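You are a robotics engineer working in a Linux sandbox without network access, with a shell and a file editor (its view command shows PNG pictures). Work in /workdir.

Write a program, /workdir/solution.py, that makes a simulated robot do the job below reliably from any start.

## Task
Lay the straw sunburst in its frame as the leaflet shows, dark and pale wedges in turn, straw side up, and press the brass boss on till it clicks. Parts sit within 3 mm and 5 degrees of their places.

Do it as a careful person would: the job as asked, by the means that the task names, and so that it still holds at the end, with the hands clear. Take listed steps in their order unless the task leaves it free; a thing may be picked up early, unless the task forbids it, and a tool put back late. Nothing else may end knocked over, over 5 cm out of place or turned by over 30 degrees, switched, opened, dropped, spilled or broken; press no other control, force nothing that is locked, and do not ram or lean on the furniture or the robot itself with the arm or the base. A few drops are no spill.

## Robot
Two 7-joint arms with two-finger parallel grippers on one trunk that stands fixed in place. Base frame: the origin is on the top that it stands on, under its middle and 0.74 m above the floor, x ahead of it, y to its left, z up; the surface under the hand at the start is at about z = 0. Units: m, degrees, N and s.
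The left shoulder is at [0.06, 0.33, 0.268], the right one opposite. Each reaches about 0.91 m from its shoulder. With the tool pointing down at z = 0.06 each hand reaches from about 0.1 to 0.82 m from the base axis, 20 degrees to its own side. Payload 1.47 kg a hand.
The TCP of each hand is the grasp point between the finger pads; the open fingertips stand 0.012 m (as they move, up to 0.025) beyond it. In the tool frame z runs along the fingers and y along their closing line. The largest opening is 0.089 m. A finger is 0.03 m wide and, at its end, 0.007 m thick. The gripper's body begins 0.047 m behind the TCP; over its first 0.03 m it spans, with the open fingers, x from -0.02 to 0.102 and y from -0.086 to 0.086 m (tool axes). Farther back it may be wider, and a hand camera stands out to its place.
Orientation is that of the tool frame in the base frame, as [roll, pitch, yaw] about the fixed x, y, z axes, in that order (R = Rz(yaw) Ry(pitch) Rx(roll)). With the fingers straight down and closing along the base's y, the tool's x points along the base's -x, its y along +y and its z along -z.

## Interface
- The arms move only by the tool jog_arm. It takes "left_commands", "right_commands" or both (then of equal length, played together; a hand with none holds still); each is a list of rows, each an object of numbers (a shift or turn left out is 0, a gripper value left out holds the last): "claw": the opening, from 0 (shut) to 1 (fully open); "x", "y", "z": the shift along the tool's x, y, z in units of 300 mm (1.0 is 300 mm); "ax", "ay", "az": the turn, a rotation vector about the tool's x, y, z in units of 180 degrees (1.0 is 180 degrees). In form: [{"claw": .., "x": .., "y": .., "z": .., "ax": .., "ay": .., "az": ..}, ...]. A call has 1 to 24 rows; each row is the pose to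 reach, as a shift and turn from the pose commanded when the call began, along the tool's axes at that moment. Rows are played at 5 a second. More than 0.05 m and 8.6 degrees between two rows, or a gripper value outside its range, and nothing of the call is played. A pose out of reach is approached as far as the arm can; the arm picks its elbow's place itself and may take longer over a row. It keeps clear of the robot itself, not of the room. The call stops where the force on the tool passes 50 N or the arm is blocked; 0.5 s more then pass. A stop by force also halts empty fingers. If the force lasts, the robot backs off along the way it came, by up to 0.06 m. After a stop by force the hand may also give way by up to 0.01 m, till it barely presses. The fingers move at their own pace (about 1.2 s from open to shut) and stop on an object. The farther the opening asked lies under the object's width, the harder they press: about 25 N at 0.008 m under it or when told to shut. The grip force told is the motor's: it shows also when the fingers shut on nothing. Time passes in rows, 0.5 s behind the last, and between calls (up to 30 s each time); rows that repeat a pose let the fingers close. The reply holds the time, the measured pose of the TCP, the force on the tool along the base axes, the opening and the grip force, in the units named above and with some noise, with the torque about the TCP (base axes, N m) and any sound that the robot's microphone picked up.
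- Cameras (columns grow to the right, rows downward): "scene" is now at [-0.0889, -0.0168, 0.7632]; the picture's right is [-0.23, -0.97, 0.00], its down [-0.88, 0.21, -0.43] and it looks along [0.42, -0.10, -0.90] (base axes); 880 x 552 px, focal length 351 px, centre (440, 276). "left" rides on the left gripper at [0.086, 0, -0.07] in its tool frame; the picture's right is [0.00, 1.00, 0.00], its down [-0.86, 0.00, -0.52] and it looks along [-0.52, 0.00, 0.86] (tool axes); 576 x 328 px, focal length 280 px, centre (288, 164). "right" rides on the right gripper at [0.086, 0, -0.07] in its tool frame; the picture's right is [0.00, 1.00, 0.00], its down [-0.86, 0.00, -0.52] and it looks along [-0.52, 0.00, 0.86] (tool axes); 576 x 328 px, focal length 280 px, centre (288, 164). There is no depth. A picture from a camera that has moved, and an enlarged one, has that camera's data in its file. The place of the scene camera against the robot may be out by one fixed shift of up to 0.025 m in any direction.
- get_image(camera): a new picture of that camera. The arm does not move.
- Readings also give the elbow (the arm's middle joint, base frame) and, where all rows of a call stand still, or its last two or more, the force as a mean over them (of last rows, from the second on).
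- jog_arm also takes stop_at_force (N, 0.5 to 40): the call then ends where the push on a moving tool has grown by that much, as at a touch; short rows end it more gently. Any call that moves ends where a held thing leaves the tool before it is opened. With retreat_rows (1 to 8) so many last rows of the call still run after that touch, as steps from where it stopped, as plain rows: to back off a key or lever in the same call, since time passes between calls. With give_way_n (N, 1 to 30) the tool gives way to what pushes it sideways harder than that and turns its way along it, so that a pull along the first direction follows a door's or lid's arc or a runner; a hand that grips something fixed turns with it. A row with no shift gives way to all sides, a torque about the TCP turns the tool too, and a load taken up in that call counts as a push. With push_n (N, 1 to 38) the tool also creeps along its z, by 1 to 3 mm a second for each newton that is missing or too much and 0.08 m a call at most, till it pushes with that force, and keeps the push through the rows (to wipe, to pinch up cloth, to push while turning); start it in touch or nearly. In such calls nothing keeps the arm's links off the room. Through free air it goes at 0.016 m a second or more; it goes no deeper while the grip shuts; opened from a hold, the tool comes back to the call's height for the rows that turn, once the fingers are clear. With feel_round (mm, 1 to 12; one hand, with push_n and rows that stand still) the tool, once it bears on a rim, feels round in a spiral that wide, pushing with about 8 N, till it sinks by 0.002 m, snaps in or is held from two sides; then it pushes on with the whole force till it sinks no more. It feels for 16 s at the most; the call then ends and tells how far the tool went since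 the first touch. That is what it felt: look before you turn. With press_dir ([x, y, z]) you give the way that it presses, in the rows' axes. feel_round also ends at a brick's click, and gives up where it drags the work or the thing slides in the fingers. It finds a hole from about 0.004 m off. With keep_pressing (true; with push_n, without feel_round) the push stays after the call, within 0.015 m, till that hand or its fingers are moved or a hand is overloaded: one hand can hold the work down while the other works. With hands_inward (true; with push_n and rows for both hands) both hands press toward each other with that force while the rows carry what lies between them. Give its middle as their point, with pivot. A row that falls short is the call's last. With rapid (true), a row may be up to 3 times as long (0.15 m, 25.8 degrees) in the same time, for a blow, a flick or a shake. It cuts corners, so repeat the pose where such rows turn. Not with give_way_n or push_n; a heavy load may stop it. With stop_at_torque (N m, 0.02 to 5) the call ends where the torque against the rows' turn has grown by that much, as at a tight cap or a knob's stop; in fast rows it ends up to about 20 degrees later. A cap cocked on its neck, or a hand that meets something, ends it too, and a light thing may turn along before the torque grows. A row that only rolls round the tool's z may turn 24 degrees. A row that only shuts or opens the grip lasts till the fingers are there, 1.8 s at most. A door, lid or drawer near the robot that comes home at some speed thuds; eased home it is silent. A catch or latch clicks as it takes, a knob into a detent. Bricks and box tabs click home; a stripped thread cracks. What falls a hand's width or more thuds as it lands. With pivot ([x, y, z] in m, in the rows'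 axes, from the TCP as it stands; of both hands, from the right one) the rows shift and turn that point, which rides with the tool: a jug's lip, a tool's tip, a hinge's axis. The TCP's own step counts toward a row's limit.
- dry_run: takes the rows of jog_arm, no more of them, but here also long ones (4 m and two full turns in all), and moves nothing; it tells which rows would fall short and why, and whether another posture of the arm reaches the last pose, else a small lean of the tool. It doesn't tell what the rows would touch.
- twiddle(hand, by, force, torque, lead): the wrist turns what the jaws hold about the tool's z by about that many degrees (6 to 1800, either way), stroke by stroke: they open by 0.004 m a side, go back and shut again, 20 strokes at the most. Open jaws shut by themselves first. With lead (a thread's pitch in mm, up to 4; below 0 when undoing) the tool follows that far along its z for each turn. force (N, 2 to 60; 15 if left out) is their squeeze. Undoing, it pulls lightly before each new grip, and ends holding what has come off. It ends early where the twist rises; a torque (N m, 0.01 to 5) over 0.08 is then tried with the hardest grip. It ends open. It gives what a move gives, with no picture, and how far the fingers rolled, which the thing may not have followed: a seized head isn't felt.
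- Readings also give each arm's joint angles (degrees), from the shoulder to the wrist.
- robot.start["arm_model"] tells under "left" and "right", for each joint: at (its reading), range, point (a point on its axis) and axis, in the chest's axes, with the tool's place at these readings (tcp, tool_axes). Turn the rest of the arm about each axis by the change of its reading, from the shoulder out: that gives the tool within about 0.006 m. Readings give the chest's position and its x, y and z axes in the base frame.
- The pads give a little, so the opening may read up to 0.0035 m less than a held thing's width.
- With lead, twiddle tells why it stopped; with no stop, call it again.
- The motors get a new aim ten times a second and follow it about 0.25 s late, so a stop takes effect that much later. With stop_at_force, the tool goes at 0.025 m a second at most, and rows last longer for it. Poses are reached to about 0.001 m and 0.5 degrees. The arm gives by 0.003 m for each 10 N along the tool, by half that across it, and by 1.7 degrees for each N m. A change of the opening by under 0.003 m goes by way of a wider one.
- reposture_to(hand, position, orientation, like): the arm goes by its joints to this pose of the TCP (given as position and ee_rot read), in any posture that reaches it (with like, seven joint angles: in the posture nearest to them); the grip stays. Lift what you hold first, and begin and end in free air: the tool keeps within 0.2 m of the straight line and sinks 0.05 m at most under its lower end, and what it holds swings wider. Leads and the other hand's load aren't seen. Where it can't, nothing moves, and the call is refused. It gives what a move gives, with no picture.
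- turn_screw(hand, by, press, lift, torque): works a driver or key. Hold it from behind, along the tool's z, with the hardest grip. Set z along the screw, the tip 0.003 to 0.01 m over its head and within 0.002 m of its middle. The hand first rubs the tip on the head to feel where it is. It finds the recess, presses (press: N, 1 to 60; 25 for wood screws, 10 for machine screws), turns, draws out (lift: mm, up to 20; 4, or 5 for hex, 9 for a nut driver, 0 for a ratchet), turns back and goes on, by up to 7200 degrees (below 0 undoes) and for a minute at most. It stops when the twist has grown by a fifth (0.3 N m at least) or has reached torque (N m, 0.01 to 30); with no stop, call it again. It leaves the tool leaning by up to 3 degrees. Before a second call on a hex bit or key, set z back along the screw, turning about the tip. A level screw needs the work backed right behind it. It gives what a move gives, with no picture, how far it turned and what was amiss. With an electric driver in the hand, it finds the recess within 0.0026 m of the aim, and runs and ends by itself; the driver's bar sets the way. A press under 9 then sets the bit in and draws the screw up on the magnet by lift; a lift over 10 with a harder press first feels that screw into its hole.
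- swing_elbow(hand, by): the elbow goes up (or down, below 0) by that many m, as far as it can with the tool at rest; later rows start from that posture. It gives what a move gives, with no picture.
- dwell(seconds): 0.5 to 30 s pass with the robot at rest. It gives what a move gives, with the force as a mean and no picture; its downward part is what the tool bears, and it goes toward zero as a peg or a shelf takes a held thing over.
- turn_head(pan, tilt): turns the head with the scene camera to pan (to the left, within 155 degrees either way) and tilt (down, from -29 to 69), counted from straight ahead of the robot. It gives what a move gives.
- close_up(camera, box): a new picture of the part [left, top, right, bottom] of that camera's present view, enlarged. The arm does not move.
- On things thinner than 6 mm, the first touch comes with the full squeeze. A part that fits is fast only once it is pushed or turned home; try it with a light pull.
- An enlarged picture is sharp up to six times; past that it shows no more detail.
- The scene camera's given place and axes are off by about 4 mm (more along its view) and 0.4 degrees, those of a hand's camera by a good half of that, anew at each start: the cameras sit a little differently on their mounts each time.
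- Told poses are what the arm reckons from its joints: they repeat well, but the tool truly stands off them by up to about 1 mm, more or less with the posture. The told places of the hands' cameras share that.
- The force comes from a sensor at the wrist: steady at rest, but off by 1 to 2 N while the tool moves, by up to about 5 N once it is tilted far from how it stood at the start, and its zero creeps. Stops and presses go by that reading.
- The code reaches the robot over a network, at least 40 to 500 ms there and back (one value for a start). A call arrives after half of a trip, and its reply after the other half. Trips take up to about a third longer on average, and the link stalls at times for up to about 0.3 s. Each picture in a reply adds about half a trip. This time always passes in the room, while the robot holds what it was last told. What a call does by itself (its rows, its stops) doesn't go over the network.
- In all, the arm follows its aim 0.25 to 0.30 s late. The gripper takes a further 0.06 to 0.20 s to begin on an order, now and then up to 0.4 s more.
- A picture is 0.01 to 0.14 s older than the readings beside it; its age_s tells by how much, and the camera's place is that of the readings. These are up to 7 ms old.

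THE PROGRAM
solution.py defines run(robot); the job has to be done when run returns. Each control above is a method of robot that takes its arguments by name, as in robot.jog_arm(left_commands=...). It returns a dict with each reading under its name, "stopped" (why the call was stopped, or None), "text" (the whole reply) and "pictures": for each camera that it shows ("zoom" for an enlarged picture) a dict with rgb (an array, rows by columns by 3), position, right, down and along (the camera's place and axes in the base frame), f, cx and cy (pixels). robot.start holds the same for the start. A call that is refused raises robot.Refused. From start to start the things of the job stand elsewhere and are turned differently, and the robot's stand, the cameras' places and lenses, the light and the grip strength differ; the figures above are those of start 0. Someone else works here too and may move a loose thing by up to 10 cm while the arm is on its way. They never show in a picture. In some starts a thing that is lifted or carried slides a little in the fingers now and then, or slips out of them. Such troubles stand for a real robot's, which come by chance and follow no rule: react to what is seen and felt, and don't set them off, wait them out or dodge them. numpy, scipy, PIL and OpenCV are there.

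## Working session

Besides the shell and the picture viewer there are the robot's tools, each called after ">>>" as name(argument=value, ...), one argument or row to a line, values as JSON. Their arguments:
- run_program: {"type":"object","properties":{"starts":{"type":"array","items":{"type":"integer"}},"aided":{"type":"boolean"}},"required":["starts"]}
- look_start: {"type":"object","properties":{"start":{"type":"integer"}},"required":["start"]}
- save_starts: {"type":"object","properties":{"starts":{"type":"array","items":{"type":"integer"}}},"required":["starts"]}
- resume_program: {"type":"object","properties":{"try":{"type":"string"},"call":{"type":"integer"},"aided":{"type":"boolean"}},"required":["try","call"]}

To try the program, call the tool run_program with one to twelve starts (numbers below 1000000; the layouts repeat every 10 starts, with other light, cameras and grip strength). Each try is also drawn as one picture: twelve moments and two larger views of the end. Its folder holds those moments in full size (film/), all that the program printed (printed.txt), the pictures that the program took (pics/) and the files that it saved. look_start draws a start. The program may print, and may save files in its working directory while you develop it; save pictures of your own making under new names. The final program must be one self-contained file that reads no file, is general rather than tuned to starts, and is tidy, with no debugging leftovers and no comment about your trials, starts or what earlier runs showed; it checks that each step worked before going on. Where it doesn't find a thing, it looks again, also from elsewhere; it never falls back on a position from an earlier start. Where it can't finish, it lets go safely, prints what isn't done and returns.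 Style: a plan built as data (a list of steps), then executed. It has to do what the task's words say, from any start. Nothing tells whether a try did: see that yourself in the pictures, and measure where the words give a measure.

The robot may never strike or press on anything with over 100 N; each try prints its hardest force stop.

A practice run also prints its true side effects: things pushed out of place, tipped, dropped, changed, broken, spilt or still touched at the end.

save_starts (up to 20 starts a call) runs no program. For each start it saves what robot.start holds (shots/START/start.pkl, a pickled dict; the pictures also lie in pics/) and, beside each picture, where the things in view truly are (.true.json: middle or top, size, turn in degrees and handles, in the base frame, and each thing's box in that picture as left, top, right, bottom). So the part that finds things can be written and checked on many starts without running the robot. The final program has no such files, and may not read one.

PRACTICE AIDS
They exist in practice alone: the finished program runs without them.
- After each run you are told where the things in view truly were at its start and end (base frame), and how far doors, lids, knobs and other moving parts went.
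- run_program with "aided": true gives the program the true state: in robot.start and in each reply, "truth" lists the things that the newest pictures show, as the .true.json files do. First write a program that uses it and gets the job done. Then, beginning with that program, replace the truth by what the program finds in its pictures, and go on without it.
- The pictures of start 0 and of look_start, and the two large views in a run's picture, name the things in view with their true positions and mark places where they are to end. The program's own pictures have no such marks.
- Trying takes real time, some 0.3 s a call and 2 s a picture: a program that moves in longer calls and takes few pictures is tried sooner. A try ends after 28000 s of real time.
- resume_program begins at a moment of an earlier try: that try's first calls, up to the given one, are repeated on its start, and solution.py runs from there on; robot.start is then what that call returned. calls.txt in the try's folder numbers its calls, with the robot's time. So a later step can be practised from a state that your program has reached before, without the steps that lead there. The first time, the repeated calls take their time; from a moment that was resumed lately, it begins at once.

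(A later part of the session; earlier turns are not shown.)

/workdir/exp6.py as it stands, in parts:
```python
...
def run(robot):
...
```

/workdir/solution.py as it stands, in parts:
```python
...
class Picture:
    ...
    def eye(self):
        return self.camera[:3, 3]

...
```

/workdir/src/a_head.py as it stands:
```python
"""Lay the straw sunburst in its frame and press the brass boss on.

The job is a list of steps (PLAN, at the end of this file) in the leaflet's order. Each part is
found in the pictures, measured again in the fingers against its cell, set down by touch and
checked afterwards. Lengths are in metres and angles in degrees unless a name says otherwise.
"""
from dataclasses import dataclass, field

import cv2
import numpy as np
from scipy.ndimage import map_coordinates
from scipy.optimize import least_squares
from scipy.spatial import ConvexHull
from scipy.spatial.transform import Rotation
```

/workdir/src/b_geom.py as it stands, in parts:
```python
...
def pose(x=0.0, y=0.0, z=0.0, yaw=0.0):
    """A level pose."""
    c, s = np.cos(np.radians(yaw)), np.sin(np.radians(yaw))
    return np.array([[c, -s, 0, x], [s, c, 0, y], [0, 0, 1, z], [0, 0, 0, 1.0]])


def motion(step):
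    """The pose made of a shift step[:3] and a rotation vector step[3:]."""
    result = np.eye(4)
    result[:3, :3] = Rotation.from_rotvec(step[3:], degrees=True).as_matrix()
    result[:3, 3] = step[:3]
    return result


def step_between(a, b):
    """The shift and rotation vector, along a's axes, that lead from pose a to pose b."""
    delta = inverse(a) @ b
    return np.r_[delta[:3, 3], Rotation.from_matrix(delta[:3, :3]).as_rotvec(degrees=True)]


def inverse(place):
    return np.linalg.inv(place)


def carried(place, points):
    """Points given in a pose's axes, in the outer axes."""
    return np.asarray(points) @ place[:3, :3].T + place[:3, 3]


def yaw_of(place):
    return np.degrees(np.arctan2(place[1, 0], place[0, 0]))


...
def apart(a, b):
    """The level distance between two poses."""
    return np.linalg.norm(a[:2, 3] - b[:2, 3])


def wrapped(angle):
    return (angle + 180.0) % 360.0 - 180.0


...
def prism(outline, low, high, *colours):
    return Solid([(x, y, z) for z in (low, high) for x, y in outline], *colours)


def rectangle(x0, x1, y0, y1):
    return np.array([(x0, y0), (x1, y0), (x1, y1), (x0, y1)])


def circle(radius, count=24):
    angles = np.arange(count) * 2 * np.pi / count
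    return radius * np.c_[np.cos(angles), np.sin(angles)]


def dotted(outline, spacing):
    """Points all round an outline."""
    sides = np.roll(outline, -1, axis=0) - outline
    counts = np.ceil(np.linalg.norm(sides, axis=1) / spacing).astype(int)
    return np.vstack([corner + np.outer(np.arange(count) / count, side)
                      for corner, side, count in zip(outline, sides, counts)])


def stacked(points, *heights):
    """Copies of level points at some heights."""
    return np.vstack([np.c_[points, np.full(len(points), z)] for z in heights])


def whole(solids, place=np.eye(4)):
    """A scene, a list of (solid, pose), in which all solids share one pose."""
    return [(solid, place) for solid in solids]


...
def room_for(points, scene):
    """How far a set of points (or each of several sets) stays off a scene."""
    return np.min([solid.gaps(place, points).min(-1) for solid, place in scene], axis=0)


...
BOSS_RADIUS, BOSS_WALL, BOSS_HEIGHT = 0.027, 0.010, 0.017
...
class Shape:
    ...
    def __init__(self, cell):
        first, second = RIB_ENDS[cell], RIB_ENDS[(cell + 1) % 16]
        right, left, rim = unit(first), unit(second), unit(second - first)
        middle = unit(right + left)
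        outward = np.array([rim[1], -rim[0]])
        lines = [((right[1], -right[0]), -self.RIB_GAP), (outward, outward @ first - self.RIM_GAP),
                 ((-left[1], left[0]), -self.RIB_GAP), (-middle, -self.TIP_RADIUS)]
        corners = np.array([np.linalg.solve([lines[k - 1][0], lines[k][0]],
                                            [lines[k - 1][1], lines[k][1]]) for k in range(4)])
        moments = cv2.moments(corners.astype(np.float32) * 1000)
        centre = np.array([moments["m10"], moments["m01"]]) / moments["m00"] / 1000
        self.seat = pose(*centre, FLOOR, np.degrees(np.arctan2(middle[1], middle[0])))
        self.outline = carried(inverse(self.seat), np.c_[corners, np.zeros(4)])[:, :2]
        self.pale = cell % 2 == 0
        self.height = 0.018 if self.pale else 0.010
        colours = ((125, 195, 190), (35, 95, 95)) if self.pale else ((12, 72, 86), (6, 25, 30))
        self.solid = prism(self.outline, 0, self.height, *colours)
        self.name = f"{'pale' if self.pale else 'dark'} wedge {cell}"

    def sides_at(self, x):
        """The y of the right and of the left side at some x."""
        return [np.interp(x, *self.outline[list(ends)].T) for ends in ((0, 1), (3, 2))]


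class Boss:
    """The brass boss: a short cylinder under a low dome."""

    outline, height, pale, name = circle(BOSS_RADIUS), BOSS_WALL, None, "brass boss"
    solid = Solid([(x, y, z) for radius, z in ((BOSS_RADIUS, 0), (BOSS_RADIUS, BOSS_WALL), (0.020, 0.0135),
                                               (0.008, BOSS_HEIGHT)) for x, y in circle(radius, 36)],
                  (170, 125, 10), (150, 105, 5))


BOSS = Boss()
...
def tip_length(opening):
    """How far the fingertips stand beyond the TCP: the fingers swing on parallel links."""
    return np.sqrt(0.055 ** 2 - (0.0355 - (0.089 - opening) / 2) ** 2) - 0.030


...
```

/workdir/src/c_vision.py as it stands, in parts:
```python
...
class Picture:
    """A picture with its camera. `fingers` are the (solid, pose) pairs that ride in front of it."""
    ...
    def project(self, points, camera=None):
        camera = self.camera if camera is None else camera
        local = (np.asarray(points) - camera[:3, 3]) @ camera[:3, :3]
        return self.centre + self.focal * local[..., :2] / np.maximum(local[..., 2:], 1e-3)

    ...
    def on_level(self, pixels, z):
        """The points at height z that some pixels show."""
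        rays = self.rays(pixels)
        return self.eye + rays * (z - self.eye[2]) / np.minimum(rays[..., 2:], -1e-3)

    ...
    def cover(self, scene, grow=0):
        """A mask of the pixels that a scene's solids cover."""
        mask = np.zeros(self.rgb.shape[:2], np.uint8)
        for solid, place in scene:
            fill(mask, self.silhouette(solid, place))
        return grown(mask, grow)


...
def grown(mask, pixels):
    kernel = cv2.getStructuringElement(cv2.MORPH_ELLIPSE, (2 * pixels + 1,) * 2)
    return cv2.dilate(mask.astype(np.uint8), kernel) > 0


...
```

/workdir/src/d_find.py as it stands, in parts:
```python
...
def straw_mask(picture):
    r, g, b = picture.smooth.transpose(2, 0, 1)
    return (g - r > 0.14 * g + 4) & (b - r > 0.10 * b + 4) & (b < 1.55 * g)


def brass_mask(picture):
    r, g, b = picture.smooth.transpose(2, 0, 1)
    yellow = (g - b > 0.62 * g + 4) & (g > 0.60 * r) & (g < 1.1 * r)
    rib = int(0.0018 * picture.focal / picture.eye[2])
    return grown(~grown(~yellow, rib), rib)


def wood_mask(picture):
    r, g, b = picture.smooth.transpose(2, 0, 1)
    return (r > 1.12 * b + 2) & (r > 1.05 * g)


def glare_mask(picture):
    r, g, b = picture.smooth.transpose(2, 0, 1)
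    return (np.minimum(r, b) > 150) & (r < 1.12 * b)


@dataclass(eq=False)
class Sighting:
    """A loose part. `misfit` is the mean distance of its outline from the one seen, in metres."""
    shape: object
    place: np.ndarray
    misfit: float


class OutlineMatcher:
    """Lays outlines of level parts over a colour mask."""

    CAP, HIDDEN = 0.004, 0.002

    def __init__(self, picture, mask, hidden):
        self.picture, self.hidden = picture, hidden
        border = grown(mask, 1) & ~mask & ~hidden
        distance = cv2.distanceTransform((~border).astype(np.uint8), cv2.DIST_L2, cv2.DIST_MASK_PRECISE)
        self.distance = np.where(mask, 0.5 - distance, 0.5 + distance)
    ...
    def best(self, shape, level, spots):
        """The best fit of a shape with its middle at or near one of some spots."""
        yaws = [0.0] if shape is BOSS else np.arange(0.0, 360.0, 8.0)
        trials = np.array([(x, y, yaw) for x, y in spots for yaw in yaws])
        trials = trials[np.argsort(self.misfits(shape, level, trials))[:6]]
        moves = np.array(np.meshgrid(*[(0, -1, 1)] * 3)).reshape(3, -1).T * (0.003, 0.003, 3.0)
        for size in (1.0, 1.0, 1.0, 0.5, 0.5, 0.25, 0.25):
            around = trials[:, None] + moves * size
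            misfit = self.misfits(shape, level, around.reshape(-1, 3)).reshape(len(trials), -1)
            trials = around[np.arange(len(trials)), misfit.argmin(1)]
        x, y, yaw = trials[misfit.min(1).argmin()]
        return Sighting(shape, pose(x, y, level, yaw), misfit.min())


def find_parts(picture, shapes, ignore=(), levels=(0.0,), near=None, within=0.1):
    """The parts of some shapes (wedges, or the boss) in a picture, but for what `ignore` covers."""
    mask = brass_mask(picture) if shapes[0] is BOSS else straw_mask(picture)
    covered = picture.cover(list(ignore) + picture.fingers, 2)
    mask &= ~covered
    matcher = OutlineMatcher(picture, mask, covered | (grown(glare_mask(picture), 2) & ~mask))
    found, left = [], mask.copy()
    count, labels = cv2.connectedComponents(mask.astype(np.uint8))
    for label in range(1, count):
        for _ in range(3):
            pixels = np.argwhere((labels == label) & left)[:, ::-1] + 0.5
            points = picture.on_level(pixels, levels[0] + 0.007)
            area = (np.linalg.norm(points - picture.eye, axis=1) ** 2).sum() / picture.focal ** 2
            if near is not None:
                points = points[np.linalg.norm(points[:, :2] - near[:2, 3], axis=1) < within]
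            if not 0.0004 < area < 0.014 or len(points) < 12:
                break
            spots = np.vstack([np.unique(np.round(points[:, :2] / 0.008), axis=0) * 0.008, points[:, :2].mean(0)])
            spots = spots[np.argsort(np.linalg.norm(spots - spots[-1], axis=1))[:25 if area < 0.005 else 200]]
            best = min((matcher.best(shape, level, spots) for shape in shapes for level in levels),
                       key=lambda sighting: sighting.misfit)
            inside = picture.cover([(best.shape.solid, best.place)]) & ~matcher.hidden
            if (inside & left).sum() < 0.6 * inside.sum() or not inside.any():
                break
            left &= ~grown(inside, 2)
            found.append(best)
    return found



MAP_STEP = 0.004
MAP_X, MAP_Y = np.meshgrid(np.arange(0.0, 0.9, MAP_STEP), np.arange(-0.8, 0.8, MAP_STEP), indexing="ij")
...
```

```bash
cd /workdir; python - <<'E'
s=open('src/b_geom.py').read()
s=s.replace('''        self.height = 0.018 if self.pale else 0.010
''','''        self.height = 0.018 if self.pale else 0.010
        self.finger_height = 0.0115 if self.pale else 0.0045
''')
s=s.replace('''    outline, height, pale, name = circle(BOSS_RADIUS), BOSS_WALL, None, "brass boss"
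''','''    name, outline, height, finger_height = "brass boss", circle(BOSS_RADIUS), BOSS_WALL, 0.0025
''')
open('src/b_geom.py','w').write(s)

s=open('src/d_find.py').read()
a=s.index("@dataclass(eq=False)\nclass Sighting"); b=s.index("class OutlineMatcher")
s=s[:a]+'''@dataclass(eq=False)
class Sighting:
    """A loose part. `doubt` is about how far its outline may be from the true one."""
    shape: object
    place: np.ndarray
    doubt: float

    @property
    def scene(self):
        return [(self.shape.solid, self.place)]

    def overlaps(self, other):
        outline = carried(self.place, stacked(dotted(self.shape.outline, 0.005), 0.005))
        return apart(self.place, other.place) < 0.02 or room_for(outline, other.scene) < -0.003


'''+s[b:]
s=s.replace('''        return Sighting(shape, pose(x, y, level, yaw), misfit.min())
''','''        pixel = np.linalg.norm(self.picture.eye - (x, y, level)) / self.picture.focal
        return Sighting(shape, pose(x, y, level, yaw), misfit.min() + 0.4 * pixel)
''')
a=s.index("def find_parts"); b=s.index("MAP_STEP =")
s=s[:a]+'''def find_parts(picture, shapes, ignore, levels_at):
    """The parts of some shapes (wedges, or the boss) in a picture, but for what `ignore` covers.

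    levels_at(point) gives the heights at which a part may lie there.
    """
    covered = picture.cover(ignore + picture.fingers, 2)
    mask = mask_for(picture, shapes[0]) & ~covered
    matcher = OutlineMatcher(picture, mask, covered | (grown(glare_mask(picture), 2) & ~mask))
    wood = wood_mask(picture)
    found, left = [], mask.copy()
    count, labels = cv2.connectedComponents(mask.astype(np.uint8))
    for label in range(1, count):
        blob = labels == label
        ring = grown(blob, 5) & ~grown(blob, 2) & ~matcher.hidden
        if (ring & wood).sum() <= 0.5 * ring.sum():
            continue
        for _ in range(3):
            points = picture.on_level(np.argwhere(blob & left)[:, ::-1] + 0.5, 0.007)
            area = (np.linalg.norm(points - picture.eye, axis=1) ** 2).sum() / picture.focal ** 2
            if not 0.0004 < area < 0.014 or len(points) < 12:
                break
            middle = points.mean(0)
            spots = np.vstack([np.unique(np.round(points[:, :2] / 0.008), axis=0) * 0.008, middle[:2]])
            spots = spots[np.argsort(np.linalg.norm(spots - middle[:2], axis=1))[:25 if area < 0.005 else 200]]
            best = min((matcher.best(shape, level, spots) for shape in shapes for level in levels_at(middle)),
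                       key=lambda sighting: sighting.doubt)
            inside = picture.cover(best.scene) & ~matcher.hidden
            if (inside & left).sum() <= 0.6 * inside.sum():
                break
            left &= ~grown(inside, 2)
            found.append(best)
    return found


def is_gone(picture, part, ignore):
    """Whether a picture shows bare wood where a part lay."""
    if not picture.inside(picture.project(carried(part.place, part.shape.solid.corners))).all():
        return False
    outline = picture.cover(part.scene)
    bare = wood_mask(picture) & ~mask_for(picture, part.shape) & ~picture.cover(ignore + picture.fingers, 2)
    return (outline & bare).sum() > 0.7 * outline.sum()


'''+s[b:]
s=s.replace('''def wood_mask(''','''def mask_for(picture, shape):
    return brass_mask(picture) if shape is BOSS else straw_mask(picture)


def wood_mask(''')
open('src/d_find.py','w').write(s)
E
cat > src/e_arm.py <<'E'


# ---------------------------------------------------------------------------------------------
# The arms
# ---------------------------------------------------------------------------------------------

FULL_OPENING = 0.089
DOWN = np.diag([1.0, -1.0, -1.0, 1.0])
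POLE = whole([prism(rectangle(-0.06, 0.09, -0.035, 0.035), 0.07, 0.13), prism(circle(0.055, 12), 0, 0.8)])
ARM_FOOT = prism(circle(0.066, 12), 0, 0.30)
TURNING_PLACES = [(x, y) for x in np.arange(0.25, 0.56, 0.05) for y in np.arange(-0.65, 0.66, 0.05)]


class Trouble(Exception):
    """Something didn't go as planned; the step may be tried again."""


def hand_at(x, y, z, heading):
    """A tool pose with the fingers down and the camera standing out toward `heading`."""
    return pose(x, y, z, heading) @ DOWN


def raised(place, by):
    return pose(z=by) @ place


def at_height(place, z):
    return raised(place, z - place[2, 3])


def finger_points(opening):
    """Points on the ends of both fingers, in the tool's axes."""
    layers = ((0.0, 0.0075), (0.008, 0.0075), (0.016, 0.012), (0.030, 0.014))
    return np.vstack([stacked(dotted(rectangle(-0.015, 0.015, opening / 2, opening / 2 + thick) * (1, s), 0.003),
                              tip_length(opening) - up) for up, thick in layers for s in (1, -1)])


def hand_points(opening):
    """Points on the whole hand with its camera and wrist, in the tool's axes."""
    knuckle, finger = max(0.06, 0.042 + opening / 2), opening / 2 + 0.012
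    return np.vstack([stacked(dotted(rectangle(-0.016, 0.016, -finger, finger), 0.02), 0.025, -0.01),
                      stacked(dotted(rectangle(-0.022, 0.022, -knuckle, knuckle), 0.03), -0.047, -0.08),
                      stacked(dotted(rectangle(-0.022, 0.104, -0.05, 0.05), 0.03), -0.047, -0.08),
                      stacked(dotted(rectangle(-0.042, 0.104, -0.05, 0.05), 0.03), -0.09, -0.13),
                      stacked(circle(0.055, 12), -0.17, -0.21, -0.25, -0.30)])


def swept(a, b, turn):
    """Poses that lead straight from a to b while turning so far about the vertical."""
    count = int(abs(turn) // 80) + 1
    lean = step_between(pose(yaw=turn) @ a, b) * (0, 0, 0, 1, 1, 1)
    poses = []
    for share in np.arange(1, count + 1) / count:
        place = pose(yaw=turn * share) @ a @ motion(lean * share)
        place[:3, 3] = a[:3, 3] + (b[:3, 3] - a[:3, 3]) * share
        poses.append(place)
    return poses


def in_steps(poses, pace):
    """The way through some poses, cut into rows of at most `pace` metres and 8 degrees."""
    way = []
    for a, b in zip(poses, poses[1:]):
        step = step_between(a, b)
        count = int(max(np.linalg.norm(step[:3]) / pace, np.linalg.norm(step[3:]) / 8.0)) + 1
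        way += [a @ motion(step * k / count) for k in range(1, count + 1)]
    return way


class Arm:
    """One arm with its gripper and camera."""

    REST = hand_at(0.34, 0.0, 0.30, 0.0)
    REST_POSTURE = np.array([0.0, -27.0, 0.0, 131.0, 0.0, 76.0, 0.0])

    def __init__(self, robot, side):
        self.robot, self.side, self.reading = robot, side, robot.start
        self.sign = 1 if side == "right" else -1
        self.base = pose(*np.add(robot.start["chest position"], robot.start["arm_model"][side]["point"][0])[:2])
        self.mount, self.frame = np.eye(4), None
        self.parked, self.heard = False, ""

    def read(self, name):
        return np.array(self.reading[f"{self.side}_{name}"], float)

    @property
    def tool(self):
        place = np.eye(4)
        place[:3, :3] = Rotation.from_euler("xyz", self.read("ee_rot"), degrees=True).as_matrix()
        place[:3, 3] = self.read("position")
        return place

    @property
    def opening(self):
        return float(self.read("opening"))

    def look(self):
        data = self.robot.get_image(camera=self.side)["pictures"][self.side]
        return Picture(data, self.mount, self.tool, self.opening)

    # -- Planning

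    def bearing(self, place):
        """The direction in which a pose lies from the arm's base."""
        x, y = place[:2, 3] - self.base[:2, 3]
        return np.degrees(np.arctan2(y, x))

    def twist(self, tool):
        """About the angle that the last joint has at a tool pose."""
        return wrapped(self.bearing(tool) - yaw_of(tool))

    def may_reach(self, tool):
        """A quick guess, ahead of a dry run."""
        return 0.19 < apart(tool @ pose(z=-0.27), self.base) < 0.82 and abs(self.twist(tool)) < 168

    def route(self, goal, points, obstacles, start=None):
        """Poses that take some points on the tool to a goal clear of obstacles, or None."""
        if start is None:
            start = self.tool
            wound = 360 * round((self.sign * self.read("joint angles")[6] - self.twist(start)) / 360)
        else:
            wound = 0
        turn = self.bearing(goal) - self.bearing(start) + self.twist(start) + wound - self.twist(goal)

        def margins(poses):
            poses = np.array(poses)
            cloud = points @ poses[:, :3, :3].transpose(0, 2, 1) + poses[:, None, :3, 3]
            wrist = np.linalg.norm(poses[:, :2, 3] - 0.27 * poses[:, :2, 2] - self.base[:2, 3], axis=1)
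            return np.array([wrist - 0.21] + [room_for(cloud, [obstacle]) for obstacle in obstacles]).T

        def ways():
            yield swept(start, goal, turn)
            ends, height = (start[:2, 3], goal[:2, 3]), (start[2, 3] + goal[2, 3]) / 2
            for spot in sorted(TURNING_PLACES, key=lambda spot: np.linalg.norm(np.subtract(ends, spot), axis=1).sum()):
                before, after = start.copy(), goal.copy()
                before[:3, 3] = after[:3, 3] = (*spot, height)
                yield [before] + swept(before, after, turn) + [goal]

        needed = np.minimum(margins([start, goal]).min(0) - 0.003, 0.025)
        return next((way for way in ways() if (margins(in_steps([start] + way, 0.03)) >= needed).all()), None)

    def can_follow(self, poses, opening):
        try:
            return "every row is in reach" in self.robot.dry_run(**self.rows(poses, opening))["text"]
        except self.robot.Refused:
            return False

    # -- Moving

    def rows(self, poses, opening):
        rows = []
        for target in poses:
            step = step_between(self.tool, target) / ([0.3] * 3 + [180.0] * 3)
            rows.append(dict(zip(("x", "y", "z", "ax", "ay", "az"), step.tolist())))
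            if opening is not None:
                rows[-1]["claw"] = float(np.clip(opening / FULL_OPENING, 0.0, 1.0))
        return {f"{self.side}_commands": rows}

    def play(self, poses, opening=None, **options):
        """Run through up to 24 poses; returns why the call was stopped, or None."""
        try:
            self.reading = self.robot.jog_arm(**self.rows(poses, opening), **options)
        except self.robot.Refused as refusal:
            raise Trouble(f"a move was refused ({refusal})") from refusal
        self.heard += "".join(line for line in self.reading["text"].splitlines() if line.startswith("heard"))
        return self.reading["stopped"]

    def move(self, poses, opening=None, pace=0.04, **options):
        """Go through some poses, or raise Trouble."""
        way = in_steps([self.tool] + poses, pace)
        for first in range(0, len(way), 20):
            part = way[first:first + 20]
            stop = self.play(part, opening, **options)
            if stop or np.linalg.norm(self.tool[:3, 3] - part[-1][:3, 3]) > 0.006:
                raise Trouble(f"the {self.side} arm stopped short ({stop})")

    def settle(self, target):
        """Go to a pose close by, as exactly as the motors can."""
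        for _ in range(3):
            self.move([target], pace=0.006)
            error = step_between(self.tool, target)
            if np.linalg.norm(error[:2]) < 0.0003 and abs(error[5]) < 0.25:
                return

    def feel_down(self, target, pace=0.001, force=3.0):
        """Go down toward a pose till something is touched; returns how far above it the tool ends."""
        way = in_steps([self.tool, target], pace)
        for first in range(0, len(way), 24):
            if self.play(way[first:first + 24], stop_at_force=force):
                break
        return self.tool[2, 3] - target[2, 3]

    def set_opening(self, opening):
        self.play([self.tool] * 2, opening)

    def rest(self, bearing=0.0):
        """Take up the plain posture, high up and facing along a bearing."""
        target = self.base @ pose(yaw=bearing) @ self.REST
        try:
            self.reading = self.robot.reposture_to(
                hand=self.side, position=target[:3, 3].tolist(),
                orientation=Rotation.from_matrix(target[:3, :3]).as_euler("xyz", degrees=True).tolist(),
                like=[self.sign * bearing, *self.REST_POSTURE[1:].tolist()])
        except self.robot.Refused as refusal:
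            raise Trouble(f"the {self.side} arm can't take up its plain posture ({refusal})") from refusal
        self.parked = bearing != 0.0

    @property
    def askew(self):
        """Whether the elbow has drifted far to one side."""
        return np.abs(self.read("joint angles")[[2, 4]]).max() > 45.0
E
cat > src/f_grip.py <<'E'


# ---------------------------------------------------------------------------------------------
# Grips
# ---------------------------------------------------------------------------------------------

PAD_HALF = 0.015


@dataclass(eq=False)
class Grip:
    """A way to take a part. A rough grip, slanted or leaning, only serves to move it to a better place.

    `tool` is the tool's pose in the axes of the part as it lies and `span` the part's width across
    the fingers then; `held` is the part's pose in the tool's axes once the fingers have squared it.
    """
    tool: np.ndarray
    span: float
    held: np.ndarray
    cost: float
    rough: bool


def tool_on(shape, centre, heading, lean, height):
    """The pose of the tool whose fingertips straddle a part at some point, and the width there."""
    stance = pose(*centre, 0.0, heading)
    outline = carried(inverse(stance), stacked(dotted(shape.outline, 0.0005), 0.0))
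    across = outline[np.abs(outline[:, 0]) <= PAD_HALF, 1]
    span, height = np.ptp(across), height + PAD_HALF * abs(np.sin(np.radians(lean)))
    stance = stance @ pose(y=(across.max() + across.min()) / 2, z=height)
    return stance @ motion([0, 0, 0, 0, lean, 0]) @ pose(z=tip_length(min(span, FULL_OPENING))) @ DOWN, span


@cache
def grips_for(shape, rough):
    """The square or the rough grips on a part, best first.

    A wedge tapers, so the pads pinch it with their edges: `along` is how far from its centre of mass.
    """
    if shape is BOSS:
        stances = [((0.0, 0.0), heading, heading, 0.0) for heading in range(0, 360, 15)]
    else:
        stances = [((along - PAD_HALF, np.mean(shape.sides_at(along))), end + slant, end,
                    abs(along) / 0.008 + abs(slant) / 15 + end / 120)
                   for along in np.arange(-0.024, min(shape.outline[1:3, 0].min() - 0.003, 0.021), 0.004)
                   for end in (0, 180) for slant in (range(-60, 61, 15) if rough else [0])]
    height = max(0.0017, 0.4 * shape.finger_height) if rough else shape.finger_height
    grips = []
    for centre, heading, squared, cost in stances:
        for lean in (0, 8, -8, 15, -15) if rough else [0]:
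            tool, span = tool_on(shape, centre, heading, lean, height)
            held = inverse(tool_on(shape, centre, squared, lean, height)[0])
            if span < FULL_OPENING - 0.010:
                grips.append(Grip(tool, span, held, cost + abs(lean) / 8, rough))
    return sorted(grips, key=lambda grip: grip.cost)


def finger_room(tool, opening, scene):
    """How far the fingers stay off those solids of a scene that stand higher than their tips."""
    points = carried(tool, finger_points(opening))
    lowest = points[:, 2].min()
    near = [(solid, place) for solid, place in scene
            if apart(place, tool) < 0.25 and carried(place, solid.corners)[:, 2].max() > lowest]
    return room_for(points, near) if near else np.inf


def opening_for(tool, span, scene):
    """The opening with which the fingers best go down round a part, and the least room they then have."""
    choices = []
    for margin in (0.006, 0.004, 0.0025):
        opening = min(span + 2 * margin, FULL_OPENING)
        choices.append((opening, min(margin, finger_room(tool, opening, scene))))
        if choices[-1][1] >= margin:
            break
    return max(choices, key=lambda choice: choice[1])


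def part_points(shape, place):
    """Points round the foot and the top of a part."""
    return carried(place, stacked(dotted(shape.outline, 0.01), 0.0, shape.height))
E
sed -i 's/^from dataclasses import dataclass, field/from dataclasses import dataclass\nfrom functools import cache/' src/a_head.py
```

```text
(no output)
```

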